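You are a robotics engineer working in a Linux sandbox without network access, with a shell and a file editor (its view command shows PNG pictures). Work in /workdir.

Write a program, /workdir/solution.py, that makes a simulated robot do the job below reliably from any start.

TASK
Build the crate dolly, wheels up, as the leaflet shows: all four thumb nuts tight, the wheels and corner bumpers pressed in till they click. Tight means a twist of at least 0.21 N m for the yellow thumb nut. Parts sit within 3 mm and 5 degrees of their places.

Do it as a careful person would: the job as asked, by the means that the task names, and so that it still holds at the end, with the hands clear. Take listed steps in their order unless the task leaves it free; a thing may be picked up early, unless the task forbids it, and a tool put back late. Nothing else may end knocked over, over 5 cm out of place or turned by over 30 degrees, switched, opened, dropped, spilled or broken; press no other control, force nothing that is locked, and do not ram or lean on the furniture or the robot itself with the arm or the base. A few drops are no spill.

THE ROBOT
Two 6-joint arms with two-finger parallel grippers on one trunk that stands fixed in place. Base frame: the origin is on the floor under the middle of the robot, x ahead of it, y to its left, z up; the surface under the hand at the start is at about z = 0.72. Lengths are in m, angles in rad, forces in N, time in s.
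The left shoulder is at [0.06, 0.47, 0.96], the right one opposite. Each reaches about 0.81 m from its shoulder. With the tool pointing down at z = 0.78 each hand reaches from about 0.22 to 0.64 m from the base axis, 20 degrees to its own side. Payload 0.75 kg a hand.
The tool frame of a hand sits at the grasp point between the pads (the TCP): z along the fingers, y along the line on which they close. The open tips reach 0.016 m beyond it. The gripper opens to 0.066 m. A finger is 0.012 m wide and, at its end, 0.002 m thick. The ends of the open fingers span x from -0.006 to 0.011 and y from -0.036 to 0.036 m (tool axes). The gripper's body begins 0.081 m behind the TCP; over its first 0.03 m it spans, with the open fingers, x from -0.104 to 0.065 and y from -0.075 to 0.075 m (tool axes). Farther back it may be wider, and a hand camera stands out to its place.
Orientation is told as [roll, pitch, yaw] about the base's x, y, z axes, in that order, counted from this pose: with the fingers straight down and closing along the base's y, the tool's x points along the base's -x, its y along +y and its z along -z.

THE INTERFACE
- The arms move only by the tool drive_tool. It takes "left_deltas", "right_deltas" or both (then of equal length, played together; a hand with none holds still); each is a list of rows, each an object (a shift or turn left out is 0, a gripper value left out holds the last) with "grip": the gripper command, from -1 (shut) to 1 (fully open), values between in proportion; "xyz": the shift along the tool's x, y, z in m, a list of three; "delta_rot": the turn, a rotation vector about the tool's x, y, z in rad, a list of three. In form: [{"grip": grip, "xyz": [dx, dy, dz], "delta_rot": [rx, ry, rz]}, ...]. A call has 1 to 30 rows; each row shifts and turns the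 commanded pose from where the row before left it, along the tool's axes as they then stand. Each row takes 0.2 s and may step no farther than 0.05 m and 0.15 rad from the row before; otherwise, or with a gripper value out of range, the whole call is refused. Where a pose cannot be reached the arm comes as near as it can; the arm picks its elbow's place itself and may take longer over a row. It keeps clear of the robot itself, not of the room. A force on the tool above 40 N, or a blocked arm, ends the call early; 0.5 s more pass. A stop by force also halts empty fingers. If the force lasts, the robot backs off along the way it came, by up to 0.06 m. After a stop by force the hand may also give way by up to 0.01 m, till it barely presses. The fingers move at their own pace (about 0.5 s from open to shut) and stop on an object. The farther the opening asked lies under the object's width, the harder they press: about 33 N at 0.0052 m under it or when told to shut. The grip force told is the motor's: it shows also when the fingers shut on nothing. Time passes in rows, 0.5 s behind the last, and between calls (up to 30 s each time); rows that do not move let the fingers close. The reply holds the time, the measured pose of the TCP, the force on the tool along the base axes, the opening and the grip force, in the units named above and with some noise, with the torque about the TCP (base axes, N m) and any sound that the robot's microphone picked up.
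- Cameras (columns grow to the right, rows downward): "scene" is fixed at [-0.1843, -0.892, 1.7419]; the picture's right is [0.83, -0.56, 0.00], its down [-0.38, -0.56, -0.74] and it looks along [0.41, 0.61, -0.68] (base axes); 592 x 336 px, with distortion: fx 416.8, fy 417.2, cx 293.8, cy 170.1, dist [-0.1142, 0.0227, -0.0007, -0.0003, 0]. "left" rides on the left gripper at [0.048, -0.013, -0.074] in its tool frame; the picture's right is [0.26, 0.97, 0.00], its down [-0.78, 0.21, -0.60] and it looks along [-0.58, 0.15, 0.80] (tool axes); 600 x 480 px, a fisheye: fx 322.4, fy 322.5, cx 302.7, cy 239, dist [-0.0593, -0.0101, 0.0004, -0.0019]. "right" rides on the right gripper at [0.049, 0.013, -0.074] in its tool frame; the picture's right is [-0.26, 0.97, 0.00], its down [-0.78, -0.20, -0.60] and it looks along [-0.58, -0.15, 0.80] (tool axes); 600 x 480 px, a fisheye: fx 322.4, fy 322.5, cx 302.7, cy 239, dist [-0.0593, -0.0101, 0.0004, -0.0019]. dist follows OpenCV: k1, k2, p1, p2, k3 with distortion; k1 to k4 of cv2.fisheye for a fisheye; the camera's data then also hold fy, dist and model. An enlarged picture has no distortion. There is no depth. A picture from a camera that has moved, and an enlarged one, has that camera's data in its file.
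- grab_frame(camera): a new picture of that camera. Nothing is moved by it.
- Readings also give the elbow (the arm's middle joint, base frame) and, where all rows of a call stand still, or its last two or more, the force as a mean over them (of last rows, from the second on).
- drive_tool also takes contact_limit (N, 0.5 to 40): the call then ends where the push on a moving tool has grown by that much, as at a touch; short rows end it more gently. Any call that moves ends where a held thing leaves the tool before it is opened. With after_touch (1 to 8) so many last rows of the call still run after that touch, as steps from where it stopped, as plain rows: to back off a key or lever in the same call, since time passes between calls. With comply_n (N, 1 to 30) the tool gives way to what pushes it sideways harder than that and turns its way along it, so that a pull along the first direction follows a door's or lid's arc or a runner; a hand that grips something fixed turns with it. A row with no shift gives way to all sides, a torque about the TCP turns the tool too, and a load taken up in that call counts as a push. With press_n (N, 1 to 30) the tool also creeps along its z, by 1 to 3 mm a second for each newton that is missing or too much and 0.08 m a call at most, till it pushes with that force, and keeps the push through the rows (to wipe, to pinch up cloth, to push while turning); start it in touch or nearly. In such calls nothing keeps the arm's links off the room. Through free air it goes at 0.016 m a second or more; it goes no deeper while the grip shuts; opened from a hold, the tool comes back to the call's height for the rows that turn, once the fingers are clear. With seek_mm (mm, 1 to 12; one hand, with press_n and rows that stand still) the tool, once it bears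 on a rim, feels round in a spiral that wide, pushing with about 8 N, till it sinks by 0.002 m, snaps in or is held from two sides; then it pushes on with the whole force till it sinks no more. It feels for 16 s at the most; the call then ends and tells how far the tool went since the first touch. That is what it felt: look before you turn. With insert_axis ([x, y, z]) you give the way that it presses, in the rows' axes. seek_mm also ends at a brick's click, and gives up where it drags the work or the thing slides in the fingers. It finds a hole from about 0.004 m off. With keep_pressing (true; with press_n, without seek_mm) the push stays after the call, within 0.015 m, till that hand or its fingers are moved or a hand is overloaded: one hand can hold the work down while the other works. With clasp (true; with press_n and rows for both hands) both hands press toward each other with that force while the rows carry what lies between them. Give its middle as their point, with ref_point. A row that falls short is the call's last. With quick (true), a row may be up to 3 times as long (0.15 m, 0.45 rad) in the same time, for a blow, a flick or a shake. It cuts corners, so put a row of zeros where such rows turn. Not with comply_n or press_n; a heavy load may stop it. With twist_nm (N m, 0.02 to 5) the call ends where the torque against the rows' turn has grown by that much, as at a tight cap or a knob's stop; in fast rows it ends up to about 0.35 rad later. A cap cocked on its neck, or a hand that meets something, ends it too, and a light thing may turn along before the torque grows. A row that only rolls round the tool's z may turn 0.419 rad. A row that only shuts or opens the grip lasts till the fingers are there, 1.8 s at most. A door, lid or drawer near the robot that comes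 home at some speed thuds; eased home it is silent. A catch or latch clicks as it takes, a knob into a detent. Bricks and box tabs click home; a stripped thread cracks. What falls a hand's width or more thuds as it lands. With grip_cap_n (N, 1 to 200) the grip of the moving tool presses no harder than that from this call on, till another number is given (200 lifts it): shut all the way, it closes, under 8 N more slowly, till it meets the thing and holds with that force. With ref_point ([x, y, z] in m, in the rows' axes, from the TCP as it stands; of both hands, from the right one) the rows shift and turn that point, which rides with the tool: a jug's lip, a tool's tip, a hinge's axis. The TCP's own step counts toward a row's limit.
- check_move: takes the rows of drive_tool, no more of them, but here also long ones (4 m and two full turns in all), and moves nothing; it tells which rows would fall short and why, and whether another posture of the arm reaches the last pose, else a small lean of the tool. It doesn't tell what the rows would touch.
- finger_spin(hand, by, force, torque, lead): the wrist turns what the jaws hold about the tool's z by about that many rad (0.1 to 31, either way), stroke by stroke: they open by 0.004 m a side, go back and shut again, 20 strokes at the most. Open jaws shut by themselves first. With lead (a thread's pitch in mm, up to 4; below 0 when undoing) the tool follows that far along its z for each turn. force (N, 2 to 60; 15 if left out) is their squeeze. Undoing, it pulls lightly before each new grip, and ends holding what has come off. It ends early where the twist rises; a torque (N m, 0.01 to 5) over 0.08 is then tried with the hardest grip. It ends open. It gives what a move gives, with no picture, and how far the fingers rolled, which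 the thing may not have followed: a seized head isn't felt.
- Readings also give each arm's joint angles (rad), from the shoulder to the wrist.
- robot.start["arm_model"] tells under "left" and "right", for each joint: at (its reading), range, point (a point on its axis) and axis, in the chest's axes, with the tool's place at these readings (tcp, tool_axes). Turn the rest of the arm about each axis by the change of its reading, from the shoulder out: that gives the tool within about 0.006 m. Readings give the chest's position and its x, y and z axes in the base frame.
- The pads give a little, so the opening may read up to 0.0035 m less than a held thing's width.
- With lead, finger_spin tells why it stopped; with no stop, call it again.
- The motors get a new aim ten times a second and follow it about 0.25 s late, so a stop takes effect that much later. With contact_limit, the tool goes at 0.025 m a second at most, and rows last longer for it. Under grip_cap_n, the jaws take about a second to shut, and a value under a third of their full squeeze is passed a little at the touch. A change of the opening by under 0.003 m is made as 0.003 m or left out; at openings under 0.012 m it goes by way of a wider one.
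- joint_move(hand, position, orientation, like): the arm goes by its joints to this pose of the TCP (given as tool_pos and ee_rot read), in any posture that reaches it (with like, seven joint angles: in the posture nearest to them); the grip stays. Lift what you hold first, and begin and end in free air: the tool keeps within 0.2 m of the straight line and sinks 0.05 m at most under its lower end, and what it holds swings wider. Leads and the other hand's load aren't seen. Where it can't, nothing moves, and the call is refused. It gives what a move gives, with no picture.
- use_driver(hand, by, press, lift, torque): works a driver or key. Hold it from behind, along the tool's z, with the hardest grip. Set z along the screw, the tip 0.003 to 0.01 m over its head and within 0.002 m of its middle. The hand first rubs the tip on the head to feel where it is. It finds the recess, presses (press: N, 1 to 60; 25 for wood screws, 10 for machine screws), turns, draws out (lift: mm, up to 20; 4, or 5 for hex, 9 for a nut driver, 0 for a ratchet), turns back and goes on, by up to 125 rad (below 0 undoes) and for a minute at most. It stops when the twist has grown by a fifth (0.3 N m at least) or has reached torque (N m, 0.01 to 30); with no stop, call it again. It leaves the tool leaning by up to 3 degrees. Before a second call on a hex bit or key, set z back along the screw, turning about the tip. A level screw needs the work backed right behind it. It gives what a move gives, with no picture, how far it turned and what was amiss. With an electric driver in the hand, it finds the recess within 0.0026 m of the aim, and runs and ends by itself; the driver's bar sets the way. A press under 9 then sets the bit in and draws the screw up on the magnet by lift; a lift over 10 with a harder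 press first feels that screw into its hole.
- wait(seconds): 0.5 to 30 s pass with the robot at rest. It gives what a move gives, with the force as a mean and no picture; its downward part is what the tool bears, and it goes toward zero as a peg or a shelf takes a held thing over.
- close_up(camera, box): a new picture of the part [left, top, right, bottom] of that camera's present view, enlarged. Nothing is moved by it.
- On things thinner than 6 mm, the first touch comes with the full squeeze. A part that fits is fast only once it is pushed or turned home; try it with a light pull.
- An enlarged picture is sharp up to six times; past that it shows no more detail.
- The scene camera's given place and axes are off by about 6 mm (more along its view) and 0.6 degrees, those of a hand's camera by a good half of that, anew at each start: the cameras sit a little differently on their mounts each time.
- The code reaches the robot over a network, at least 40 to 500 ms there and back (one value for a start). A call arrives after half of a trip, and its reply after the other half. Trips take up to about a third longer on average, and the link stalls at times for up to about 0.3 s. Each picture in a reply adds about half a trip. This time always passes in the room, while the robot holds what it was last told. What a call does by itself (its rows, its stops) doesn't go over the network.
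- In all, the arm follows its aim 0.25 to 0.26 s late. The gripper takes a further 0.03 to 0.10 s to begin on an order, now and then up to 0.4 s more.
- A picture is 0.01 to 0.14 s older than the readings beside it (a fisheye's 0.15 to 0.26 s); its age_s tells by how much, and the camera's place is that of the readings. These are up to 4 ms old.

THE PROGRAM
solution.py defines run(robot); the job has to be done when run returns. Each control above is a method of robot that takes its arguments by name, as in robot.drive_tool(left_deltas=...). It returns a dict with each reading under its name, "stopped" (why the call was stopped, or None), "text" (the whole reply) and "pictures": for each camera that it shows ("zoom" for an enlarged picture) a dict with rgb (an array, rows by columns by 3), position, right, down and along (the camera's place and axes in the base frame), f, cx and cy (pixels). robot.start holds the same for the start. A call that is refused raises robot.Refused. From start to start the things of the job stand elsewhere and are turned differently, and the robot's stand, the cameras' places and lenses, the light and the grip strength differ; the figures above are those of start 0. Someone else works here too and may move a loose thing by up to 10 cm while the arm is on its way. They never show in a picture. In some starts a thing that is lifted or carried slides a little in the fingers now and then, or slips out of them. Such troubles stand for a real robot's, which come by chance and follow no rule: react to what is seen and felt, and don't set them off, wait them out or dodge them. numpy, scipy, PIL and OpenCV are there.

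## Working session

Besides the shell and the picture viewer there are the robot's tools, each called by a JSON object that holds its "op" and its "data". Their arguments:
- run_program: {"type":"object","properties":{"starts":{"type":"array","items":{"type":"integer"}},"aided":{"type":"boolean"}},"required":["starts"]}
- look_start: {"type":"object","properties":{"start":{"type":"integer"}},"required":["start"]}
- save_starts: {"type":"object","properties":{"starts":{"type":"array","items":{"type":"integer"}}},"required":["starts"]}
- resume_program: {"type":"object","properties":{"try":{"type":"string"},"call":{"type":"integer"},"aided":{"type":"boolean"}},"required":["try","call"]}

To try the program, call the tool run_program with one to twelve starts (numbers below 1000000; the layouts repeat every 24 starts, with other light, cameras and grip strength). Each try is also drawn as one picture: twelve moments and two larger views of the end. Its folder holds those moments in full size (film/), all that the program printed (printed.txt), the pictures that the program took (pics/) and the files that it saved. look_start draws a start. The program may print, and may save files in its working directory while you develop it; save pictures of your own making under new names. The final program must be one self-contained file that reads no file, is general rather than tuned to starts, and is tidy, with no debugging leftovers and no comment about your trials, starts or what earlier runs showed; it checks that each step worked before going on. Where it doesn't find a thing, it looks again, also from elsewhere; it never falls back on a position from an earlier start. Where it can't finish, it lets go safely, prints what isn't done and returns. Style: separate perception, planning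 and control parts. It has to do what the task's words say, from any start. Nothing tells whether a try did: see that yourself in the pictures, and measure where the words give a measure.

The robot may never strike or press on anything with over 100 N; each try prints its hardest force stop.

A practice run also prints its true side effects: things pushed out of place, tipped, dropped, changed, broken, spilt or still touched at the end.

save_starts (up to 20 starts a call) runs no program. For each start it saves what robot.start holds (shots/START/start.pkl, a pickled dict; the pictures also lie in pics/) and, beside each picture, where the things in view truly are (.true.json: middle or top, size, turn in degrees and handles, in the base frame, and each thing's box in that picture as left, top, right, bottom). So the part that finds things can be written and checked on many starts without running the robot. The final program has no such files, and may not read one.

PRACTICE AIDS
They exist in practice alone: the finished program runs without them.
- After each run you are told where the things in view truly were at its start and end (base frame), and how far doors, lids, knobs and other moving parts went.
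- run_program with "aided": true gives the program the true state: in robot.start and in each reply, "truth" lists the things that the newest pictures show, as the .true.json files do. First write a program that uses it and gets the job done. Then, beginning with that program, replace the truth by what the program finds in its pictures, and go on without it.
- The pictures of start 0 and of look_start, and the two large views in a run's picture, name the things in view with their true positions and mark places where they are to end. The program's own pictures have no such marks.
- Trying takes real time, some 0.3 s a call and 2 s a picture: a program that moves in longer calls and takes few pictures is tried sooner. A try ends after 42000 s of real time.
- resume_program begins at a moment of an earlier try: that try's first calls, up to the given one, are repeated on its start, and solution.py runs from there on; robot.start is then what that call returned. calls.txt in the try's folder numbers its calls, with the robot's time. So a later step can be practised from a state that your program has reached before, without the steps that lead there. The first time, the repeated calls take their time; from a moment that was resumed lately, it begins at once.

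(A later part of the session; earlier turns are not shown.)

```bash
cd /workdir; cat src/p9_work.py
```

```text
from p6_sight import *
from p8_plan import *
from contextlib import contextmanager, suppress
# ======================================================================
# Control: the skills
# ======================================================================

class Mover:
    """Takes the hands through free air, one at a time while the other waits at its side."""

    def __init__(self, rig, world):
        self.rig, self.world = rig, world

    def parking(self, hand):
        return tool_pose(0, 0, (0.3, math.copysign(0.5, hand.chain.shoulder[1]), 0.94))

    def park(self, hand):
        if not hand.parked:
            self.go(hand, self.parking(hand))
            hand.parked = True

    def go(self, hand, goal):
        relief, hand.parked = Relief(self.world), False
        tools = route(hand, hand.tool, goal, relief)
        if not tools:
            legs = route(hand, hand.tool, self.parking(hand), relief), route(hand, self.parking(hand), goal, relief)
            if not all(legs):
                raise Trouble("there is no free way for the hand")
            tools = legs[0] + legs[1]
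        hand.trim *= 0.5
        hand.follow(tools, still=2)
        if np.linalg.norm(hand.miss(goal)[:3]) > 14 * MM:
            note("LARGE MISS", hand.miss(goal) * 1000)  #D
            hand.restart()
        note("go", hand.side, len(tools), goal[:3, 3] * 1000, "lean %.0f" % (angle_between(goal[:3, 2], -EZ) / DEG), "q", hand.q * 10, "miss", hand.miss(goal) * 1000)  #D

    def travel(self, hand, goal):
        self.park(hand.other)
        self.go(hand, goal)

    def hover(self, hand, goal):
        """Travel to a pose from which the hand is to go down."""
        goal = within_reach(hand.chain, goal)
        self.travel(hand, goal)
        hand.settle(goal, within=3.5 * MM, turn_within=0.04, tries=3)

    def rise(self, hand, height):
        hand.move(within_reach(hand.chain, shifted(hand.tool, height * EZ)), step=0.008, free=False)


class Skill:
    PEG_WIDTH, PEG_OPENING = 11.4 * MM, 30 * MM

    def __init__(self, rig, world, sight, mover):
        self.rig, self.world, self.sight, self.mover = rig, world, sight, mover

    def touched_deck(self, hard=False):
        """The deck lies loose: it may have slid a little, or rocked on the blocks."""
        self.rig.belief.loosen("deck", spreads(2, 0.4, 0.008, 0.012) if hard else spreads(0.7, 0.1, 0.002, 0.004))

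    def verify(self, hand, seat, rise):
        """The pose on the deck of the seat's part, which must show there at about this height."""
        try:
            view = self.sight.look_at_deck(hand)
            frame, support = self.sight.refit(view, seat.part, spreads(1, 2, 0.015, 0.015),
                                              self.world.deck @ shifted(seat.local, rise * EZ))
            local = inverse(self.world.deck) @ frame
            note("  verify", seat.kind, seat.name, np.array(seat.misfit(local)) * 1000)  #D
            if support < Sight.GONE or not seat.holds(local):
                raise Trouble(f"the {seat} is not on its seat")
        except Trouble:
            self.world.lose(seat.part)
            raise
        return local

    def reach_peg(self, hand, pitch):
        """Bring the open jaws round the near peg on the hand's side."""
        def goal(rise):
            return self.world.deck @ shifted(peg_hold(hand, pitch), rise * EZ)

        hand.grip(self.PEG_OPENING)
        self.mover.go(hand, within_reach(hand.chain, goal(HOVER)))
        self.sight.look_at_deck(hand)
        hand.move(goal(16 * MM), step=0.008)
        self.sight.look_at_deck(hand)
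        hand.settle(goal(14 * MM), within=1.2 * MM, tries=3)
        hand.move(goal(0), step=0.004)
        hand.settle(goal(0), within=1 * MM, tries=2)

    def holds_peg(self, hand):
        return abs(hand.width - self.PEG_WIDTH) < 3 * MM


class Carrying(Skill):
    """Picks a part up and puts it on a seat or down at a spot."""

    ENTRIES = {"brace": STUD_HEIGHT, "fork": STUD_HEIGHT - BRACE_THICKNESS, "wheel": 34 * MM, "bumper": PEG_HEIGHT,
               "nut": STUD_HEIGHT - BRACE_THICKNESS - PLATE_THICKNESS}
    TRIES = {"brace": (8, 0.7), "fork": (8, 0.6), "nut": (12, 0.4), "wheel": (4, 0.7), "bumper": (4, 0.7)}
    TAIL_HOLE = np.array([0, STUD - PIN, 0])
    FALLS = {"brace": 4.5 * MM, "bumper": 3 * MM}
    LAG = 3.5 * MM

    def run(self, step):
        self.pick(step.hand, step.part, step.grip, step.turn)
        if step.seat:
            self.insert(step.hand, step.seat)
        else:
            self.put_down(step.hand, step.spot)

    def pick(self, hand, part, grip, turn):
        def goal(rise=0.0):
            return shifted(self.world.frame(part) @ PICK_TURNS[part.kind][turn] @ grip.tool, rise * EZ)

        def find(within):
            if not self.sight.locate(self.sight.look(hand), part, within):
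                self.world.miss(part)
                raise Trouble(f"the {part.kind} is no longer there")
            if pose_costs(hand, part.kind, goal()[None], grip.fingers, relief, slack=4 * MM)[0] == np.inf:
                raise Trouble(f"the {part.kind} lies otherwise than it seemed")

        relief, skewed = Relief(self.world, [part]), turn >= len(SYMMETRIES[part.kind])
        hand.grip(grip.opening + 8 * MM * skewed)
        self.mover.hover(hand, goal(HOVER))
        find(4)
        hand.move(goal(16 * MM), step=0.01)
        find(1.5)
        hand.settle(goal(12 * MM), within=1.2 * MM, weights=(1, 1, 0.4), tries=3)
        hand.move(goal(), step=0.004)
        hand.settle(goal(), within=1 * MM, tries=2)
        note("  at grip", hand.miss(goal()) * 1000)  #D
        hand.grip(0)
        note("  gripped", hand.width * 1000, hand.squeeze)  #D
        if not -(7.5 if part.kind == "bumper" else 4) * MM < hand.width - grip.width < (6 if skewed else 1.5) * MM:
            part.score, part.tumbled = 0.8 * part.score, True
            if hand.width < 1 * MM or part.score < 0.5 * LOOKS[part.kind].shown:
                self.world.miss(part)
            self.let_go(hand, grip.opening)
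            raise Trouble(f"the fingers did not close on the {part.kind}")
        self.world.put(part, (hand.tool if skewed else goal()) @ inverse(grip.tool), hand.side)
        part.local[:3, 3] -= EY * carry(part.local, MIDDLES[part.kind] * (0, 0, 1))[1]
        hand.load, hand.held_width, part.width = part, min(hand.width, grip.width), grip.width
        self.mover.rise(hand, 30 * MM)

    def let_go(self, hand, opening):
        """Open the jaws, no further than there is room for them, and rise."""
        height = 52 * MM if hand.load and hand.load.kind == "wheel" else 35 * MM
        hand.release(opening)
        hand.load = None
        if hand.width < opening - 4 * MM:
            note("  WEDGED", hand.width * 1000)  #D
            hand.release(hand.width + 0.3 * MM)
        self.mover.rise(hand, height)

    def turned_for(self, hand, place):
        """Of the poses of the load that look the same at this seat or spot, that which suits the hand best."""
        part = hand.load
        costs = place_costs(hand, part.kind, self.world, place, Relief(self.world),
                            [Grip(inverse(part.local), part.width)], slack=4 * MM)[0]
        if costs.min() == np.inf:
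            raise Trouble(f"the {part.kind} cannot be put there as it is held")
        return place.local @ SYMMETRIES[part.kind][costs.argmin()]

    def check_hold(self, hand, goal, within):
        """Look at the load and the deck, and make sure that the load can go on as it is now held."""
        part, held = hand.load, hand.load.local
        view = self.sight.look_at_deck(hand)
        hand.check_load()
        if not self.sight.locate_load(view, within):
            raise Trouble(f"the {part.kind} does not show in the hand")
        if np.linalg.norm(twist_between(held, part.local)[3:]) > 0.15:
            note("  SWUNG", twist_between(held, part.local) * 1000)  #D
            self.mover.rise(hand, 18 * MM)
        fingers = finger_points(hand.width)
        if pose_costs(hand, part.kind, goal(0)[None], fingers, Relief(self.world), slack=5 * MM)[0] == np.inf:
            raise Trouble(f"the {part.kind} has slid too far in the hand")

    def approach(self, hand, place):
        """Bring the load over a seat or a spot; gives the tool's pose for any height over that."""
        local = self.turned_for(hand, place)

        def goal(rise):
            return self.world.carrier_frame(place.carrier) @ shifted(local, rise * EZ) @ inverse(hand.load.local)

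        self.mover.hover(hand, goal(HOVER))
        return goal

    def insert(self, hand, seat):
        """Try round the seat in a growing spiral, and against the drift that the misses show.

        A fork is aimed a little short, as a tail that catches swings up between the pads and slides outwards.
        """
        def aimed(rise):
            return shifted(goal(rise), self.world.deck[:3, :3] @ (offset - drift))

        part, self.rig.clicked = hand.load, False
        entry, rest = self.ENTRIES[seat.kind], UNFASTENED[seat.kind] * (seat.kind == "nut")
        tries, spacing = self.TRIES[seat.kind]
        drift = -0.4 * MM * seat.local[:3, 1] * (seat.kind == "fork")
        goal = self.approach(hand, seat)
        self.check_hold(hand, goal, 3)
        for attempt in range(tries):
            offset = spacing * MM * math.sqrt(attempt) * about_z(2.4 * attempt)[:, 0]
            hand.move(aimed(entry + 5 * MM), step=0.006, free=not attempt)
            self.check_hold(hand, goal, 1.5 if attempt else 0.8)
            if not self.line_up(hand, aimed, seat):
                continue
            if self.enter(hand, aimed, seat, rest):
                break
            note("  MISS", attempt, "offset", offset * 1000, "drift", drift * 1000, "landing", self.landing(part, seat) * 1000)  #D
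            drift = np.clip(drift + 0.4 * (self.landing(part, seat) - offset) * (1, 1, 0), -1.5 * MM, 1.5 * MM)
        else:
            raise Trouble(f"the {seat} does not go on")
        self.world.seat(part, seat, rest)
        seat.done |= seat.kind in PRESS_OPENINGS and self.rig.heard_click()
        self.let_go(hand, part.width + 13 * MM)
        self.touched_deck(hard=seat.kind in PRESS_OPENINGS)
        self.verify(hand, seat, rest)

    def on_deck(self, part):
        return inverse(self.world.deck) @ self.world.frame(part)

    def landing(self, part, seat):
        """On the deck: how far the hole that goes on first is from its place."""
        hole = self.TAIL_HOLE * (seat.kind == "fork")
        return carry(self.on_deck(part), hole) - carry(seat.local, hole)

    def line_up(self, hand, goal, seat):
        """Settle just over the seat; tells whether the load is near enough to go down."""
        tool = goal(self.ENTRIES[seat.kind] + 2.3 * MM)
        point = carry(hand.load.local, self.TAIL_HOLE * (seat.kind == "fork"))
        hand.settle(tool, within=0.6 * MM, turn_within=0.01, weights=(1, 1, 0.3), tries=6, point=point)
        note("  lined up", hand.miss(tool, point) * 1000)  #D
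        return np.linalg.norm(hand.miss(tool, point)[:2]) < 2 * MM

    def enter(self, hand, goal, seat, rest):
        """Go down from just over the seat; tells whether the load is at its rest, or will sink to it when let go."""
        def is_down():
            local = self.on_deck(hand.load)
            return (seat.kind in PRESS_OPENINGS and self.rig.clicked
                    or any(seat.holds(shifted(local, -fall * EZ), 1.8) for fall in (0, self.FALLS.get(seat.kind, 0))))

        height = self.ENTRIES[seat.kind]
        if seat.kind == "fork":
            if not self.hook_tail(hand, goal, seat):
                return False
            height -= 5 * MM
        self.lower(hand, goal, seat, height - 5.5 * MM, rest)
        try:
            self.check_hold(hand, goal, 1.5)
        except Trouble:
            if not is_down():
                raise
        note("  down", np.array(seat.misfit(self.on_deck(hand.load))) * 1000, hand.force)  #D
        return is_down()

    def hook_tail(self, hand, goal, seat):
        """Sway the hole in a fork's tail down over its stud; tells whether it went on."""
        frame, entry = self.world.deck @ seat.local, self.ENTRIES["fork"]
        depths = np.arange(-1, 7.1, 0.5)
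        sways = np.interp(depths, (2, 3, 4.5, 6, 7), (0, 1.3, -1.3, 1.3, 0)) * MM / (PIN - STUD)
        hand.follow([twisted(goal(entry - depth * MM), np.r_[0, 0, 0, sway * frame[:3, 2]], frame[:3, 3])
                     for depth, sway in zip(depths, sways)], free=False)
        self.touched_deck()
        self.check_hold(hand, goal, 1.6)
        landing = self.landing(hand.load, seat)
        note("  hooked", landing * 1000, np.array(seat.misfit(self.on_deck(hand.load))) * 1000, hand.force)  #D
        return landing[2] < entry - 2.2 * MM and math.hypot(*landing[:2]) < 3 * MM

    def lower(self, hand, goal, seat, first, rest):
        """Go down in stages as far as the load follows; for a wheel or a bumper that does not, feel for the way in."""
        def lag(rise):
            return self.on_deck(hand.load)[2, 3] - seat.local[2, 3] - rise

        last = rest - 3 * MM
        for rise in np.linspace(first, last, math.ceil((first - last) / (8 * MM)) + 1):
            if lag(rise) > 0:
                hand.move(goal(rise), step=0.002, free=False)
            note("  lower", rise * 1000, "lag", lag(rise) * 1000, hand.force)  #D
            if seat.kind in PRESS_OPENINGS and lag(max(rise, self.FALLS.get(seat.kind, 0))) > self.LAG:
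                hand.seek(-self.world.deck[:3, 2])
                note("  SEEK", lag(rise) * 1000, (self.on_deck(hand.load) - seat.local)[:2, 3] * 1000, hand.force)  #D
                self.touched_deck(hard=True)
                if lag(max(rise, rest)) < self.LAG:
                    dragged = self.landing(hand.load, seat) * (1, 1, 0)
                    self.rig.belief.frames["deck"] = self.world.deck @ pose(0.7 * dragged)
            if lag(max(rise, rest)) > self.LAG:
                break
        self.touched_deck()

    def put_down(self, hand, spot):
        part = hand.load
        goal = self.approach(hand, spot)
        view = self.sight.look_at_deck(hand) if spot.carrier == "deck" else self.sight.look(hand)
        hand.check_load()
        self.sight.locate_load(view, 3)
        if strain(hand.chain, goal(0), 5 * MM) == np.inf:
            raise Trouble(f"the {part.kind} has slid too far in the hand")
        hand.move(goal(10 * MM), step=0.008)
        hand.settle(goal(8 * MM), within=1.2 * MM, weights=(1, 1, 0.4), tries=3)
        hand.move(goal(-2 * MM), step=0.003, free=False)
        self.world.put(part, self.world.frame(part), spot.carrier)
        part.regrips += 1
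        self.let_go(hand, part.width + 13 * MM)
        if not self.sight.locate(self.sight.look(hand), part, 3):
            self.world.lose(part)

    def abandon(self, hand):
        """Lower the load, turned as it is, at the lowest place nearby, and let go."""
        part, relief = hand.load, Relief(self.world)
        points = hand_points(hand)
        shifts = table_grid(0.02, (-0.1, -0.1), (0.11, 0.11)).reshape(-1, 3) * (1, 1, 0)
        tools = np.array([shifted(hand.tool, shift) for shift in shifts])
        tools[:, 2, 3] -= relief.gaps(tools, points, Relief.ROOMY)
        fitting = np.isfinite(strain(hand.chain, tools, 6 * MM)) & self.world.over_mat(tools[:, :3, 3], -0.03)
        tool = tools[np.argmin(tools[:, 2, 3] + 0.1 * np.linalg.norm(shifts, axis=1) + ~fitting)]
        with suppress(Trouble):
            self.mover.travel(hand, within_reach(hand.chain, shifted(tool, 25 * MM * EZ)))
        with suppress(Trouble):
            hand.move(shifted(hand.tool, -relief.gaps(hand.tool, points, Relief.TIGHT) * EZ), step=0.005, free=False)
        self.world.lose(part)
        self.let_go(hand, part.width + 13 * MM)


class Nudging(Skill):
    """Pushes a part that cannot be gripped as it lies, with the shut fingers."""

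    def run(self, step):
        hand, part = step.hand, step.part
        hand.grip(FULL_WIDTH)
        self.mover.hover(hand, shifted(self.world.frame(part) @ step.start, HOVER * EZ))
        if not self.sight.locate(self.sight.look(hand), part, 4):
            self.world.miss(part)
            raise Trouble(f"the {part.kind} is no longer there")
        try:
            self.push(hand, self.world.frame(part) @ step.start, self.world.frame(part) @ step.end)
        finally:
            self.world.lose(part)

    def push(self, hand, start, end):
        hand.grip(0)
        hand.move(shifted(start, 15 * MM * EZ), step=0.008)
        hand.settle(shifted(start, 12 * MM * EZ), within=1.5 * MM, tries=3)
        hand.move(start, step=0.004)
        hand.move(end, step=0.003, free=False)
        self.touched_deck(hard=True)
        self.mover.rise(hand, 50 * MM)


class Screwing(Skill):
    """Runs a nut down with the wrist, stroke by stroke, till the wrist feels it grow tight."""

    PITCH, OPENING, UNSURE = 1.25 * MM, 42 * MM, 2.2 * MM
    ROLL, LONG_STEP, SHORT_STEP = 2.7, 0.3, 0.08
    SEATED = 0.2
    TIGHT = {1: 0.48, 2: 0.41, 4: 0.36, 7: 0.31}
    steadied, roll = False, 0.0

    def run(self, step):
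        hand, seat = step.hand, step.seat
        hand.grip(self.OPENING)
        self.mover.hover(hand, self.tool(hand, seat, -self.ROLL, HOVER))
        with self.steadying(hand.other, step.peg_pitch):
            self.run_home(hand, seat)

    @contextmanager
    def steadying(self, helper, pitch):
        """Meanwhile the other hand keeps the deck from turning, if it can get at a peg."""
        self.steadied = False
        if pitch is not None:
            self.reach_peg(helper, pitch)
            helper.grip(0)
            self.steadied = self.holds_peg(helper)
            note("  steadied", helper.width * 1000, helper.force)  #D
            self.touched_deck()
        try:
            yield
        finally:
            if pitch is not None:
                note("  helper", helper.width * 1000, helper.force, helper.miss(self.world.deck @ peg_hold(helper, pitch)) * 1000)  #D
                helper.release(self.PEG_OPENING)
                self.mover.rise(helper, 35 * MM)
                self.touched_deck()

    def run_home(self, hand, seat):
        self.measure(hand, seat)
        hand.move(self.tool(hand, seat, -self.ROLL, 14 * MM), step=0.01)
        height, stalls = self.measure(hand, seat), 0
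        hand.settle(self.tool(hand, seat, -self.ROLL, 12 * MM), within=1.5 * MM, weights=(1, 1, 0.4), tries=3)
        hand.move(self.tool(hand, seat, -self.ROLL), step=0.004)
        while stalls < 3 and not self.stroke(hand, seat, height):
            hand.settle(self.tool(hand, seat, self.roll), within=2.5 * MM, turn_within=0.2, tries=2)
            hand.follow(self.turning(hand, seat, self.roll, -self.ROLL), quick=True)
            before, height = height, self.measure(hand, seat)
            stalls += before - height < 0.25 * self.PITCH
        self.mover.rise(hand, 35 * MM)
        seat.leeway += 0.5 * MM
        if stalls == 3 or self.measure(hand, seat) > 1.8 * MM + seat.leeway:
            seat.part.twists = []
            raise Trouble(f"the {seat} does not run home")
        seat.done = True

    def measure(self, hand, seat):
        """How far the nut still is above its seat."""
        local = self.verify(hand, seat, seat.misfit(seat.part.local)[1])
        seat.part.local = shifted(seat.local, max(0, seat.misfit(local)[1]) * EZ)
        return seat.misfit(local)[1]

    def tool(self, hand, seat, roll, rise=0.0):
        """The tool round the nut, with the last joint at this angle."""
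        frame = self.world.deck @ shifted(seat.part.local, rise * EZ)
        return frame @ spinning_pose((hand.chain.solve(frame @ spinning_pose(0))[5] - roll) / DEG)

    def turning(self, hand, seat, start, end, sink=0.0):
        shares = np.linspace(0, 1, math.ceil(abs(end - start) / 0.4) + 1)[1:]
        return [self.tool(hand, seat, start + share * (end - start), -sink * share) for share in shares]

    def stroke(self, hand, seat, height):
        """Grip the nut and turn it, at one go as far as it is sure to run free; tells whether it is tight."""
        free = np.clip((height - self.UNSURE) / self.PITCH * 2 * math.pi - self.ROLL, -self.ROLL, self.ROLL)
        hand.settle(self.tool(hand, seat, -self.ROLL), within=0.9 * MM, turn_within=0.015, tries=3)
        hand.grip(0)
        note("  on nut", hand.width * 1000, hand.miss(self.tool(hand, seat, -self.ROLL)) * 1000)  #D
        try:
            if free > -self.ROLL:
                hand.follow(self.turning(hand, seat, -self.ROLL, free, 1 * MM), free=False, force=-2 * EZ, quick=True)
                note("  free", free, hand.miss(self.tool(hand, seat, free)) * 1000, hand.force, -hand.torque[2] * -1)  #D
            self.roll = free
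            return self.tighten(hand, seat)
        finally:
            hand.release(self.OPENING)
            self.touched_deck(hard=free < self.ROLL and not self.steadied)

    def tighten(self, hand, seat):
        """Turn on by feel till the stroke ends or the pads slip; tells whether the nut is tight.

        The hand bears down on a deck that is not held.
        """
        twists, deck, turned = seat.part.twists, self.world.deck, 0.0
        step, width = self.SHORT_STEP, hand.width
        while self.roll < self.ROLL:
            self.roll = min(self.roll + step, self.ROLL)
            weight = 4 if self.steadied else 10 + 8 * ramp(turned, 0.01, 0.05)
            hand.follow([self.tool(hand, seat, self.roll, -1 * MM)], free=False, force=-weight * EZ)
            twists.append(-hand.torque @ hand.tool[:3, 2])
            note("  turn %.2f lag %.0f twist %.2f" % (self.roll, (hand.goal - hand.q)[5] * 1000, twists[-1]), hand.force, hand.width * 1000, hand.miss(self.tool(hand, seat, self.roll))[:3] * 1000)  #D
            if twists[-1] > self.SEATED and not self.steadied:
                self.touched_deck()
                self.rig.belief.loosen_about("deck", self.world.frame(seat.part)[:3, 3], 0.3 * step)
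                self.sight.look_at_deck(hand)
                turned = -twist_between(deck, self.world.deck)[5]
                note("  turned", turned * 1000)  #D
            if self.is_tight(twists, turned):
                return True
            if hand.width < width - 1.3 * MM:
                note("  SLIPPED")  #D
                return False
            step = self.SHORT_STEP if max(twists[-2:]) > self.SEATED else self.LONG_STEP
        return False

    def is_tight(self, twists, turned):
        """By the hardest twists felt, or by the deck's going round with the nut."""
        return (any(np.greater(twists, twist).sum() >= count for count, twist in self.TIGHT.items())
                or turned > 0.06 and max(twists) > 0.39 - 0.7 * turned)


class Pressing(Skill):
    """Presses a wheel or a bumper home with the fingertips till it clicks."""

    FORCES = (10, 17, 23, 28, 32, 36)
    MOST_FORCE, MOST_PRESSES = 33, 3

    def run(self, step):
        hand, seat = step.hand, step.seat

        def goal(rise):
            return self.world.deck @ pose(seat.local[:3, 3] + rise * EZ) @ step.tool

        hand.grip(PRESS_OPENINGS[seat.kind])
        self.mover.hover(hand, goal(20 * MM))
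        self.verify(hand, seat, 0.0)
        hand.settle(goal(5 * MM), within=1 * MM, weights=(1, 1, 0.4), tries=4)
        clicked_before = self.rig.heard_click()
        hand.move(goal(0), step=0.003, free=False)
        for force in self.FORCES:
            hand.follow([goal(0)], free=False, force=-force * self.world.deck[:3, 2], point=(TIP_MIDDLE, 0, TIP))
            note("  press", force, hand.force, hand.torque, "miss", hand.miss(goal(0), (TIP_MIDDLE, 0, TIP)) * 1000, int(self.rig.clicked))  #D
            if self.rig.clicked or hand.force[2] > self.MOST_FORCE:
                break
        seat.done = self.rig.heard_click() or clicked_before
        hand.move(goal(0), step=0.01, free=False)
        self.touched_deck(hard=True)
        self.mover.rise(hand, 25 * MM)
        if not seat.done:
            seat.silent_presses += 1
            seat.done = seat.silent_presses >= self.MOST_PRESSES
            raise Trouble(f"the {seat} has not clicked")


class Shifting(Skill):
    """Moves the deck with both hands by its near pegs, with that edge raised over the blocks."""

    TILT = 0.11

    def run(self, step):
        world, hands = self.world, list(self.rig.hands.values())
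        for hand in hands:
            self.mover.park(hand)
        for hand in hands:
            self.reach_peg(hand, step.pitch)
        self.rig.drive({hand: [] for hand in hands}, 0, 0)
        note("  pegs", [hand.width * 1000 for hand in hands])  #D
        holds = {hand: inverse(world.deck) @ hand.tool for hand in hands}
        start = self.station(holds)
        try:
            if not all(map(self.holds_peg, hands)):
                raise Trouble("the fingers did not close on the pegs")
            self.lead(holds, lifted_deck(start, self.TILT), 0.004)
            self.lead(holds, lifted_deck(step.station, self.TILT), 0.006)
            self.lead(holds, lifted_deck(2 * np.array(step.station) - self.station(holds), self.TILT), 0.002)
        finally:
            self.set_down(holds)

    def station(self, holds):
        """Where the deck is on the mat, by the hands that hold it."""
        decks = [inverse(self.world.mat) @ hand.tool @ inverse(hold) for hand, hold in holds.items()]
        return np.mean(decks, axis=0)[:2, 3]

    def lead(self, holds, local, step):
        frames = line(self.world.deck, self.world.mat @ local, step, 0.012)
        self.rig.belief.frames["deck"] = frames[-1]
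        self.rig.drive({hand: hand.aims([frame @ hold for frame in frames]) for hand, hold in holds.items()})
        note("  lead", self.station(holds) * 1000, [(hand.miss(frames[-1] @ hold) * 1000, hand.force) for hand, hold in holds.items()])  #D

    def set_down(self, holds):
        station = self.station(holds)
        resting = resting_deck(station)
        self.lead(holds, twisted(resting, np.r_[0, 0, -1 * MM, 0, 0, 0]), 0.004)
        self.rig.drive({hand: [hand.relaxed()] for hand in holds}, 1, self.PEG_OPENING)
        self.rig.belief.place("deck", self.world.mat @ resting, spreads(3, 1, 0.012, 0.01))
        for hand in holds:
            self.mover.rise(hand, 50 * MM)
        for hand in holds:
            self.sight.look_at_deck(hand)
        note("  deck at", twist_between(resting, inverse(self.world.mat) @ self.world.deck) * 1000, "from", station * 1000)  #D
```

```bash
cd /workdir; cat src/p6_sight.py
```

```text
from p0_base import *
from p1b_kit import *
from p3_view import *
from p4b_world import *
from p5_hand import *
# ======================================================================
# Perception: finding the deck and the parts
# ======================================================================

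TABLE_LOW, TABLE_HIGH = np.array([0.225, -0.74]), np.array([0.80, 0.68])
SCATTER = MAT_HALF + (0.075, 0.23)


def table_grid(cell, low=TABLE_LOW, high=TABLE_HIGH):
    xs, ys = np.meshgrid(np.arange(low[0], high[0], cell), np.arange(low[1], high[1], cell), indexing="ij")
    return np.stack([xs, ys, np.full_like(xs, MAT_TOP)], -1)


def rectangles(votes, grid, half, rim, yaws):
    """For each yaw: the best match and its pose, for a rectangle with votes for it inside and against it on its rim."""
    cell, reach = grid[1, 0, 0] - grid[0, 0, 0], math.hypot(*half) + 2 * rim
    around = table_grid(cell, (-reach, -reach), (reach + cell / 2,) * 2)
    for yaw in yaws:
        beyond = (np.abs(around @ about_z(yaw * DEG))[..., :2] - half).max(-1)
        pattern = np.where(beyond < 0, 1, np.where(beyond < rim, -1, 0)).astype(np.float32)
        match = cv2.filter2D(np.float32(votes), -1, pattern / np.abs(pattern).sum(), borderType=cv2.BORDER_CONSTANT)
        yield match.max(), pose(grid.reshape(-1, 3)[match.argmax()], about_z(yaw * DEG))


def best_of(scored):
    return max(scored, key=lambda item: item[0], default=(0.0, None))


def find_deck(views):
    """The pose of the blue rectangle of the deck's size."""
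    grid = table_grid(5 * MM, TABLE_LOW - 0.08) + DECK_THICKNESS * EZ
    votes, voters = np.zeros(grid.shape[:2]), np.zeros(grid.shape[:2])
    for view in views:
        pixels = view.project(grid)
        blue = view.sample(view.colour("blue"), pixels)
        seen = view.sees(grid.reshape(-1, 3)).reshape(blue.shape)
        seen &= (blue > 0.5) | (view.sample(view.tone, pixels).mean(2) > 4.2)
        votes += seen * (2 * blue - 1)
        voters += seen
    return best_of(rectangles(votes / np.maximum(voters, 1), grid, DECK_HALF, 0.035, range(-45, 46, 3)))[1]


def resting(kind, tilts, turns, period=2 * math.pi, axis=EY):
    """Poses of a part that lies on the plane z = 0 with its middle over the origin."""
    points = SHAPES[kind].edges[:, :3]
    middle = (points.min(0) + points.max(0)) / 2
    poses = []
    for tilt in tilts:
        for yaw in np.arange(turns) * period / turns:
            axes = about_z(yaw) @ turn(axis * tilt * DEG)
            poses.append(pose(np.r_[-(axes @ middle)[:2], -(points @ axes[2]).min()], axes))
    return poses


class Looks:
    """How to find one kind of part: its colour, the size and height of that patch, and the ways it may lie."""

    def __init__(self, colour, size, height, least, shown, reach=0.0, level=(), leaning=(), fallen=()):
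        self.colour, self.size, self.height, self.least, self.shown = colour, size, height, least, shown
        self.level, self.leaning, self.fallen = level, leaning, fallen
        self.shifts = table_grid(3.6 * MM, (-reach, -reach), (reach + MM,) * 2).reshape(-1, 3) * (1, 1, 0)


LOOKS = {
    "brace": Looks("light", 0.02, 0.010, 0.9, 0.45),
    "fork": Looks("brass", 0.018, 0.012, 0.25, 0.38, 0.036, resting("fork", [0], 36),
                  fallen=resting("fork", [25, -25, 65, -65, 90, -90], 24)
                  + resting("fork", [-32, -15, 15, 147], 24, axis=EX)),
    "nut": Looks("yellow", 0.013, 0.014, 0.3, 0.45, 0.011, resting("nut", [0], 1), resting("nut", [36], 12),
                 resting("nut", [90], 10)),
    "wheel": Looks("red", 0.015, 0.027, 0.1, 0.45, 0.018,
                   resting("wheel", [0], 1) + resting("wheel", [90], 12, math.pi), resting("wheel", [30], 10)),
    "bumper": Looks("dark", 0.016, 0.013, 0.7, 0.6, 0.011, resting("bumper", [0], 1), resting("bumper", [15], 8),
                    resting("bumper", [90], 10)),
}
FACES = {"nut": ((NUT_HEIGHT, 6 * MM), np.arange(6.2, 11.5, 0.4) * MM),
         "bumper": ((BUMPER_HEIGHT, 0.0), np.arange(4, 10, 0.4) * MM)}
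HINTED = {"brace": 0.2, "bumper": 0.42}
SWINGS = {"brace": 0.08 * np.arange(1, 5), "fork": 0.2 * np.arange(1, 5)}


def is_overturned(view, kind, frame):
    """Whether a level nut or bumper shows its other face than this pose has it; only the underside bears a ring."""
    if kind not in FACES or abs(frame[2, 2]) < 0.9 or distance(frame[:3, 3], view.eye) > 0.24:
        return False
    (top, underside), radii = FACES[kind]
    upright = frame[2, 2] > 0
    points = carry(frame, [circle(radius, top if upright else underside, 32) for radius in radii])
    tone = view.sample(view.tone, view.project(points)).mean(2)
    tone = (tone + np.roll(tone, 1, axis=1) + np.roll(tone, -1, axis=1)) / 3
    steps = np.abs(tone[4:] - tone[:-4]).max(0)[view.sees(points[-1])]
    return len(steps) > 12 and (np.median(steps) > 0.08) == upright


def dark_holes(view, frame, slides=np.zeros(1)):
    """For a brace that is slid so far along its length: how much darker than their rims its four holes are."""
    middles = (slides[:, None] + (-PIN, -STUD, STUD, PIN)).reshape(-1, 1, 1) * EY + BRACE_THICKNESS * EZ
    inner, outer = (view.sample(view.tone, view.project(carry(frame, middles + circle(radius, 0, 8)))).mean(2)
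                    for radius in (2 * MM, 7.5 * MM))
    return (np.clip(outer.min(1) - inner.mean(1), 0, 0.6) * view.sees(carry(frame, middles[:, 0]))).reshape(-1, 4)


def slide_to_holes(view, frame):
    """How far along its length a brace at this pose has to slide for its holes to lie on dark spots."""
    slides = np.arange(-70, 71) * MM
    return slides[np.argmax(dark_holes(view, frame, slides).sum(1) - 0.25 * ramp(np.abs(slides), 0, 10 * MM))]


def spreads(along, up, lean, yaw):
    return np.array([along * MM, along * MM, up * MM, lean, lean, yaw])


class Sight:
    """Takes pictures with the hands and keeps the belief and the world up to date with them."""

    PLAIN, SHOWN, FAINT, GONE = 0.43, 0.36, 0.29, 0.2
    RANGE, FOCUS = 0.36, 0.06

    def __init__(self, rig, world):
        self.rig, self.belief, self.world = rig, rig.belief, world
        self.calibrated = set()
        for side, hand in rig.hands.items():
            view = View(rig.robot.start["pictures"][side])
            hand.given_mount = hand.mount = inverse(read_pose(rig.robot.start, side)) @ view.frame

    def take(self, hand, picture=None):
        view = View(picture or self.rig.robot.grab_frame(camera=hand.side)["pictures"][hand.side])
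        hand.note(view.frame @ inverse(hand.given_mount))
        self.place(hand, view)
        return view

    def place(self, hand, view):
        tool = hand.tool
        view.frame, view.hand = tool @ hand.mount, hand
        view.blockers = [*finger_bodies(tool, hand.width + 0.5 * MM, 2.5 * MM), TRUNK]

    def calibrate(self, view):
        """Find how the camera sits on its mount from where it shows the fingers."""
        hand = view.hand
        view.frame, view.blockers = hand.mount, []
        fit = fit_bodies(view, finger_bodies(np.eye(4), hand.width, -0.3 * MM), hand.mount[:3, 3],
                         spreads(3, 3, 0.004, 0.004))
        note("calibrate", hand.side, fit.support, fit.twist * 1000)  #D
        if fit.support > self.SHOWN:
            hand.mount = inverse(fit.motion) @ hand.mount
            self.calibrated.add(hand.side)
        self.place(hand, view)

    def fit_carrier(self, view, name, doubt):
        seated = [part for part in self.world.parts if part.seat] if name == "deck" else []
        bodies = [self.world.body(name), *(self.world.body(part, weight=0.4) for part in seated)]
        pivot = view.hand.tool[:3, 3]
        spread = np.linalg.cholesky(self.belief.spread(view.hand.side, name, pivot, doubt))
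        return fit_bodies(view, bodies, pivot, spread, self.world.bodies(2.5 * MM, without=(name, *seated)))

    def anchor(self, view, name, doubt=3):
        """Fit the mat or the deck, and learn from it where it and the hand are."""
        hand, fit = view.hand, self.fit_carrier(view, name, doubt)
        if fit.count < 40 or fit.support < self.SHOWN:
            note("  anchor", name, "FAILED", fit.support, fit.count) if fit.count >= 40 else None  #D
            return False
        used = self.belief.learn(hand.side, name, fit)  #D
        #R self.belief.learn(hand.side, name, fit)
        note("  anchor", name, fit.support, fit.count, fit.twist * 1000, "doubt %d" % used if used else "")  #D
        self.place(hand, view)
        return True

    def look(self, hand):
        view = self.take(hand)
        if hand.side not in self.calibrated and not hand.load:
            self.calibrate(view)
        view.shows_deck, view.shows_mat = self.anchor(view, "deck"), self.anchor(view, "mat")
        return view

    def look_at_deck(self, hand):
        """A look that must find the deck, even if it has been pushed a little."""
        view = self.look(hand)
        if not view.shows_deck:
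            self.belief.loosen("deck", spreads(4, 1, 0.01, 0.03))
            if not self.anchor(view, "deck", doubt=8):
                self.world.deck_found = False
                raise Trouble("the deck is not where it was")
        return view

    def regain_deck(self, view, guess):
        """Fit the deck from a rough guess; if it does not show plainly there, the belief stays as it was."""
        frame, covariance = self.world.deck, self.belief.covariance.copy()
        self.belief.place("deck", guess, spreads(14, 2.5, 0.02, 0.1))
        for _ in range(2):
            fit = self.fit_carrier(view, "deck", 0)
            self.belief.place("deck", fit.motion @ self.world.deck, spreads(5, 2, 0.015, 0.03))
        note("  regain", fit.support, fit.count, twist_between(frame, self.world.deck) * 1000)  #D
        if fit.support > self.PLAIN and fit.count > 300:
            return self.anchor(view, "deck")
        self.belief.frames["deck"], self.belief.covariance = frame, covariance
        return False

    def refit(self, view, part, spread, frame=None):
        """The part's pose near the given or the known one, and the share of its outline that bears it out."""
        frame = self.world.frame(part) if frame is None else frame
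        fit = fit_bodies(view, [Body(part.shape, frame)], carry(frame, MIDDLES[part.kind]), spread,
                         self.world.bodies(without=(part,)))
        note("  refit", part.kind, fit.support, fit.count, fit.twist * 1000)  #D
        show(view, part.kind, [Body(part.shape, fit.motion @ frame)], self.world.bodies(without=(part,)))  #D
        return fit.motion @ frame, fit.support * (fit.count > 15)

    def on_level_ground(self, kind, frame):
        points = carry(frame, PART_POINTS[kind])
        return np.ptp(self.world.ground(points)) < 1 * MM and not self.world.over_deck(points).any()

    def levelled(self, kind, frame):
        """The pose, put right if the part lies almost level on level ground."""
        for way in (EZ, -EZ, unit(frame[:3, 2] * (1, 1, 0)))[:3 if kind == "wheel" else 2]:
            if angle_between(frame[:3, 2], way) < 0.1:
                lean = turn_vector(turn_onto(frame[:3, 2], way))
                frame = twisted(frame, np.r_[0, 0, 0, lean], carry(frame, MIDDLES[kind]))
                gap = carry(frame, SHAPES[kind].edges[:, :3])[:, 2].min() - self.world.ground(frame[:3, 3])
                return shifted(frame, -gap * EZ) if abs(gap) < 5 * MM else frame
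        return frame

    def right_way_up(self, view, kind, frame, support, others):
        """The pose that was fitted, or that of the part turned over if the view shows it so."""
        if support < self.PLAIN or not is_overturned(view, kind, frame):
            return frame
        note("  OVERTURNED", kind, frame[:3, 3] * 1000, frame[2, 2])  #D
        frame = self.levelled(kind, frame @ pose((0, 0, FACES[kind][0][0]), DOWN))
        return self.rated(view, kind, frame, others, spreads(4, 2, 0.03, 0.03))[1]

    def refit_level(self, view, part, within):
        frame = self.world.frame(part)
        frame = self.levelled(part.kind, frame) if part.carrier == "mat" else frame
        return self.refit(view, part, spreads(within, 0.4 * within + 0.5, 0.01, 0.015 * within), frame)

    def refit_brace(self, view, part, within):
        """Its long edges fit even if it has slid along them or leans a little, so its holes are looked for too."""
        frame, support = self.refit_level(view, part, within)
        slide = slide_to_holes(view, frame)
        if abs(slide) < 5 * MM and not part.tumbled:
            return frame, support
        spread = np.kron(np.eye(2), frame[:3, :3]) * (2 * MM, 4 * MM, 2 * MM, 0.02, 0.08, 0.02)
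        return self.refit(view, part, spread, frame @ pose(slide * EY))

    def locate(self, view, part, within):
        """Refit a loose part that the hand is to take; False if it is not there."""
        frame = self.world.frame(part)
        if part.kind == "brace":
            frame, support = self.refit_brace(view, part, within)
        elif self.on_level_ground(part.kind, frame):
            frame, support = self.refit_level(view, part, within)
        else:
            frame, support = self.refit(view, part, spreads(within, 0.5 * within + 0.5, 0.03 * within, 0.015 * within))
        if part.tumbled:
            frame = self.right_way_up(view, part.kind, frame, support, self.world.bodies(without=(part,)))
        if support > self.FAINT:
            self.world.put(part, frame)
        return support > self.FAINT

    def locate_load(self, view, within):
        """Refit the part in the hand, which can only have slid or swung between the pads; False if it does not show.

        A nut's size tells its distance too poorly to correct that by a little.
        """
        part, tool = view.hand.load, view.hand.tool
        part.jaws = view.hand.width

        def fitted(within, swing=0.0, fixed_depth=False):
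            frame = twisted(self.world.frame(part), np.r_[0, 0, 0, swing * tool[:3, 1]], carry(tool, PADS))
            middle, spread = carry(frame, MIDDLES[part.kind]), np.zeros((6, 6))
            ray = unit(middle - view.eye)
            spread[:3, :3] = tool[:3, :3] * np.array([within, 0.6, within]) * MM
            spread[3:, 3:] = tool[:3, :3] * np.array([0.015, 0.025 * within, 0.012])
            spread[:3, 3:] = np.cross(spread[3:, 3:].T, middle - tool[:3, 3]).T
            spread[:3] -= 0.87 * fixed_depth * np.outer(ray, ray @ spread[:3])
            frame, support = self.refit(view, part, spread, frame)
            return support - 0.08 * (swing != 0), frame

        support, frame = fitted(within, fixed_depth=part.kind == "nut" and within < 3)
        if support < self.PLAIN:
            swings = SWINGS.get(part.kind, 0.25 * np.arange(1, 6))
            support, frame = best_of([(support + 0.02, frame), fitted(3 * within),
                                      *(fitted(3, swing) for swing in (*swings, *-swings))])
        if support > self.FAINT:
            self.world.put(part, frame, view.hand.side)
        return support > self.FAINT

    def share_seen(self, view, kind, frame, others):
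        """How much of a part at this pose nothing hides."""
        return view.sees(carry(frame, SHAPES[kind].outline(carry(inverse(frame), view.eye))[0][::5]), others).mean()

    def from_above(self, view, kind, others=()):
        """A grid over the table, the cells that are seen, and how far each stands out in this kind's colour."""
        looks, cell = LOOKS[kind], 4 * MM
        middle = np.clip(view.eye[:2], TABLE_LOW, TABLE_HIGH)
        grid = table_grid(cell, np.maximum(TABLE_LOW - 0.04, middle - 0.36), np.minimum(TABLE_HIGH, middle + 0.36))
        grid[..., 2] = self.world.ground(grid) + looks.height
        seen = view.sees(grid.reshape(-1, 3), others).reshape(grid.shape[:2]).astype(np.float32)
        colour = view.sample(view.colour(looks.colour), view.project(grid))
        inner, outer = (cv2.GaussianBlur(colour * seen, (0, 0), size) / (cv2.GaussianBlur(seen, (0, 0), size) + 1e-3)
                        for size in (0.5 * looks.size / cell, 1.8 * looks.size / cell))
        return grid, seen, (inner - outer) * seen

    def patches(self, view, kind):
        """Places on the table that stand out in the colour of this kind of part."""
        grid, _, contrast = self.from_above(view, kind)
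        peaks = (contrast > LOOKS[kind].least) & (contrast >= cv2.dilate(contrast, np.ones((9, 9), np.uint8)))
        peaks &= self.in_scatter(grid)
        return grid[peaks][np.argsort(-contrast[peaks])]

    def in_scatter(self, points):
        """Whether a part may have got to these points; further out stand the table's other things."""
        x, y, _ = np.moveaxis(carry(inverse(self.world.mat), points), -1, 0)
        return (x < SCATTER[0]) & (np.abs(y) < SCATTER[1]) & (points[..., 0] > TABLE_LOW[0])

    def bars(self, view):
        """The poses of bars of a brace's size that are light, or that hide the blue of the deck."""
        grid, seen, contrast = self.from_above(view, "brace", self.world.bodies(5 * MM, without=("deck",)))
        hides_deck = (0.6 - view.sample(view.colour("blue"), view.project(grid))) * seen * self.world.over_deck(grid)
        for votes, count in ((np.clip(contrast, -0.5, 0.5), 3), (hides_deck, 1)):
            for _ in range(count):
                bars = sorted(rectangles(votes, grid, BRACE_HALF, 0.012, range(0, 180, 3)), key=lambda bar: -bar[0])
                yield from (shifted(frame, -4 * MM * EZ) for _, frame in bars[:2])
                votes = votes * (np.abs(carry(inverse(bars[0][1]), grid)[..., 0]) > BRACE_HALF[0])

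    def find_brace(self, view):
        """The score and the pose of the bar that is most like a brace; only its holes make that sure."""
        def fitted(frame):
            spread = np.kron(np.eye(2), frame[:3, :3]) * (6 * MM, 20 * MM, 6 * MM, 0.05, 0.2, 0.03)
            return self.rated(view, "brace", frame, self.world.bodies(), spread)

        fits = [fitted(frame) for frame in self.bars(view)]
        slides = [(frame, slide_to_holes(view, frame)) for _, frame in fits]
        fits += [fitted(frame @ pose(slide * EY)) for frame, slide in slides if abs(slide) > 5 * MM]
        return best_of((score * (0.3, 0.7, 1, 1, 1)[(dark_holes(view, frame) > 0.08).sum()], frame)
                       for score, frame in fits)

    def rated(self, view, kind, frame, others, spread, search=True):
        """The score and the pose of the best fit near this pose."""
        fit = fit_bodies(view, [Body(SHAPES[kind], frame)], carry(frame, MIDDLES[kind]), spread, others, search)
        return fit.support * min(1, 1.3 * self.share_seen(view, kind, fit.motion @ frame, others)), fit.motion @ frame

    def best_pose(self, view, kind, ground, rests, others):
        """The best fit of a part that lies near this point in one of these ways."""
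        shifts, trials = LOOKS[kind].shifts, []
        for rest in rests:
            frame = shifted(rest, ground)
            outline = Outline(view, [Body(SHAPES[kind], frame)], spacing=5.0)
            if len(outline) > 10:
                outline.thin_out(70, np.random.default_rng(0))
                moves = view.project(outline.points[:, None] + shifts) - outline.pixels[:, None]
                scores = outline.scores(moves.astype(np.float32), 4)
                trials.append((scores.max(), shifted(frame, shifts[scores.argmax()])))
        frames = [frame for _, frame in sorted(trials, key=lambda trial: -trial[0])[:3]]
        tight, wide = spreads(3.2, 1.5, 0.03, 0.1), spreads(3.2, 4, 0.12, 0.1)
        return best_of(self.rated(view, kind, frame, others, tight if self.on_level_ground(kind, frame) else wide,
                                  search=False) for frame in frames)

    def identify(self, view, kind, point, without, thorough):
        """The score and the pose of a part of this kind near the point: on the ground, or on top of something."""
        looks, world = LOOKS[kind], self.world
        others = [body for body in world.bodies(without=without) if distance(body.frame[:2, 3], point[:2]) < 0.3]
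        at_edge = world.over_mat(point, 0.03) and not world.over_mat(point, -0.03)
        ways = [(looks.level, 0.0), (looks.leaning, 0.03), (looks.fallen, 0.07)][:3 if thorough else 1 + at_edge]
        best = (0.0, None)
        for lift in (0, 10, 26)[:3 if thorough and world.over_deck(point) else 1]:
            ground = point + (view.eye - point) * lift * MM / (view.eye - point)[2] - looks.height * EZ
            for rests, handicap in ways:
                if best[0] < looks.shown + 0.25 and (handicap == 0 or best[0] > 0.1):
                    score, frame = self.best_pose(view, kind, ground, rests, others)
                    best = best_of([best, (score - handicap - 0.002 * lift, frame)])
        score, frame = best
        return score, self.right_way_up(view, kind, frame, score, others) if kind in world.dropped else frame

    def recheck(self, view, part):
        """Refit a loose part that should be in plain view, and forget it if it is not there."""
        frame = self.world.frame(part)
        if distance(frame[:3, 3], view.eye) > 0.8 * self.RANGE or not (view.shows_deck or view.shows_mat):
            return
        share = self.share_seen(view, part.kind, frame, self.world.bodies(without=(part,)))
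        if share > 0.75:
            frame, support = self.refit(view, part, spreads(4, 1.5, 0.02, 0.04))
            if support < self.GONE:
                note("FORGET", part.kind, frame[:3, 3] * 1000)  #D
                self.world.forget(part)
            elif support * share > 0.85 * part.score:
                self.world.put(part, frame)
                part.score = max(part.score, support * share)

    def admit(self, kind, score, frame):
        """Add a part that was found, unless a surer one is in that place, or the hand has twice found none there."""
        def clashes(other):
            return (world.is_at(other, kind, frame) or world.body(other).distance(carry(frame, CORES[kind])).min() < 0
                    or Body(part.shape, frame).distance(carry(world.frame(other), CORES[other.kind])).min() < 0)

        world = self.world
        part = next((old for old in world.absent if old not in world.parts and world.is_at(old, kind, frame)),
                    Part(kind, "mat", frame))
        if part.absences >= 2:
            return
        part.score = score
        world.put(part, frame)
        part.tumbled = kind in world.dropped
        seats = [seat for seat in world.seats
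                 if part.carrier == "deck" and seat.kind == kind and not seat.part and seat.holds(part.local)]
        rivals = [other for other in (world.loose() if seats else world.parts) if not other.held and clashes(other)]
        if any(other.seat or other.score - LOOKS[other.kind].shown > score - LOOKS[kind].shown for other in rivals):
            return
        world.parts = [other for other in world.parts if other not in rivals] + [part]
        note("ADMIT", kind, score, frame[:3, 3] * 1000, "tilt %.0f" % (angle_between(frame[:3, 2], EZ) / DEG), [seat.name for seat in seats])  #D
        for seat in seats:
            world.seat(part, seat, max(0, seat.misfit(part.local)[1]) * (kind == "nut"))

    def scan_seats(self, view, kind):
        """Admit the parts that sit unknown on their seats."""
        for seat in self.world.seats:
            frame = self.world.deck @ seat.local
            if seat.kind == kind and not seat.part and distance(frame[:3, 3], view.eye) < 0.8 * self.RANGE:
                score, frame = best_of(self.rated(view, kind, shifted(frame, rise * EZ), self.world.bodies(),
                                                  spreads(1, 2, 0.015, 0.015)) for rise in {0.0, UNFASTENED[kind]})
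                if score > LOOKS[kind].shown:
                    self.admit(kind, score, frame)

    def sightings(self, view, kind, focus):
        """The places, the scores and the poses of what may be loose parts of this kind that are not surely known."""
        world = self.world
        if kind == "brace":
            score, frame = self.find_brace(view)
            yield frame[:3, 3], score, frame
            return
        for point in self.patches(view, kind):
            unsure = [part for part in world.loose() if part.score < LOOKS[part.kind].shown + 0.12]
            known = [world.body(part, 5 * MM if focus is None or part.kind == kind else -1 * MM)
                     for part in world.parts if part not in unsure]
            if kind == "bumper":
                known.append(Body(SHAPES["fixtures"], world.mat, 8 * MM))
            if distance(point, view.eye) < self.RANGE and view.sees(point[None], known)[0]:
                thorough = focus is not None and (kind != "fork" or distance(point[:2], focus[:2]) < self.FOCUS)
                yield (point, *self.identify(view, kind, point, unsure, thorough))

    def is_on_table(self, kind, frame):
        lowest = carry(inverse(self.world.mat) @ frame, PART_POINTS[kind])[:, 2].min()
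        return self.in_scatter(frame[:3, 3] - 0.01 * EX) and lowest > -MAT_THICKNESS - 7 * MM

    def scan(self, view, kinds=KINDS[1:], focus=None):
        """Bring the list of parts up to date with a view; gives the places that are worth a closer look.

        With a focus, the point that is looked at, the parts may lie in any way and on their seats.
        """
        doubtful = []
        for part in self.world.loose():
            self.recheck(view, part)
        for kind in filter(self.world.wants, kinds):
            if focus is not None:
                self.scan_seats(view, kind)
            for point, score, frame in self.sightings(view, kind, focus):
                if score > LOOKS[kind].shown and self.world.wants(kind) and self.is_on_table(kind, frame):
                    self.admit(kind, score, frame)
                elif score >= HINTED.get(kind, -1):
                    doubtful.append(point)
        return doubtful

    def place_deck_and_mat(self, pictures):
        """A first guess from the start's pictures; the braces are first looked for on the mat's blocks."""
        views = [self.take(hand, pictures[side]) for side, hand in self.rig.hands.items()]
        deck = find_deck([*views, View(pictures["scene"])])
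        self.belief.place("deck", deck, spreads(15, 0.3, 0.001, 0.04))
        self.belief.place("mat", deck @ inverse(DECK_HOME), spreads(3, 0.3, 0.0005, 0.005))
        self.belief.tie("mat", "deck", (1, 1, 0, 0, 0, 1))
        for side in (1, -1):
            self.world.parts.append(Part("brace", "mat", pose((BLOCK_X, side * BRACE_HOME, BLOCK_HEIGHT)), 0.6))
```

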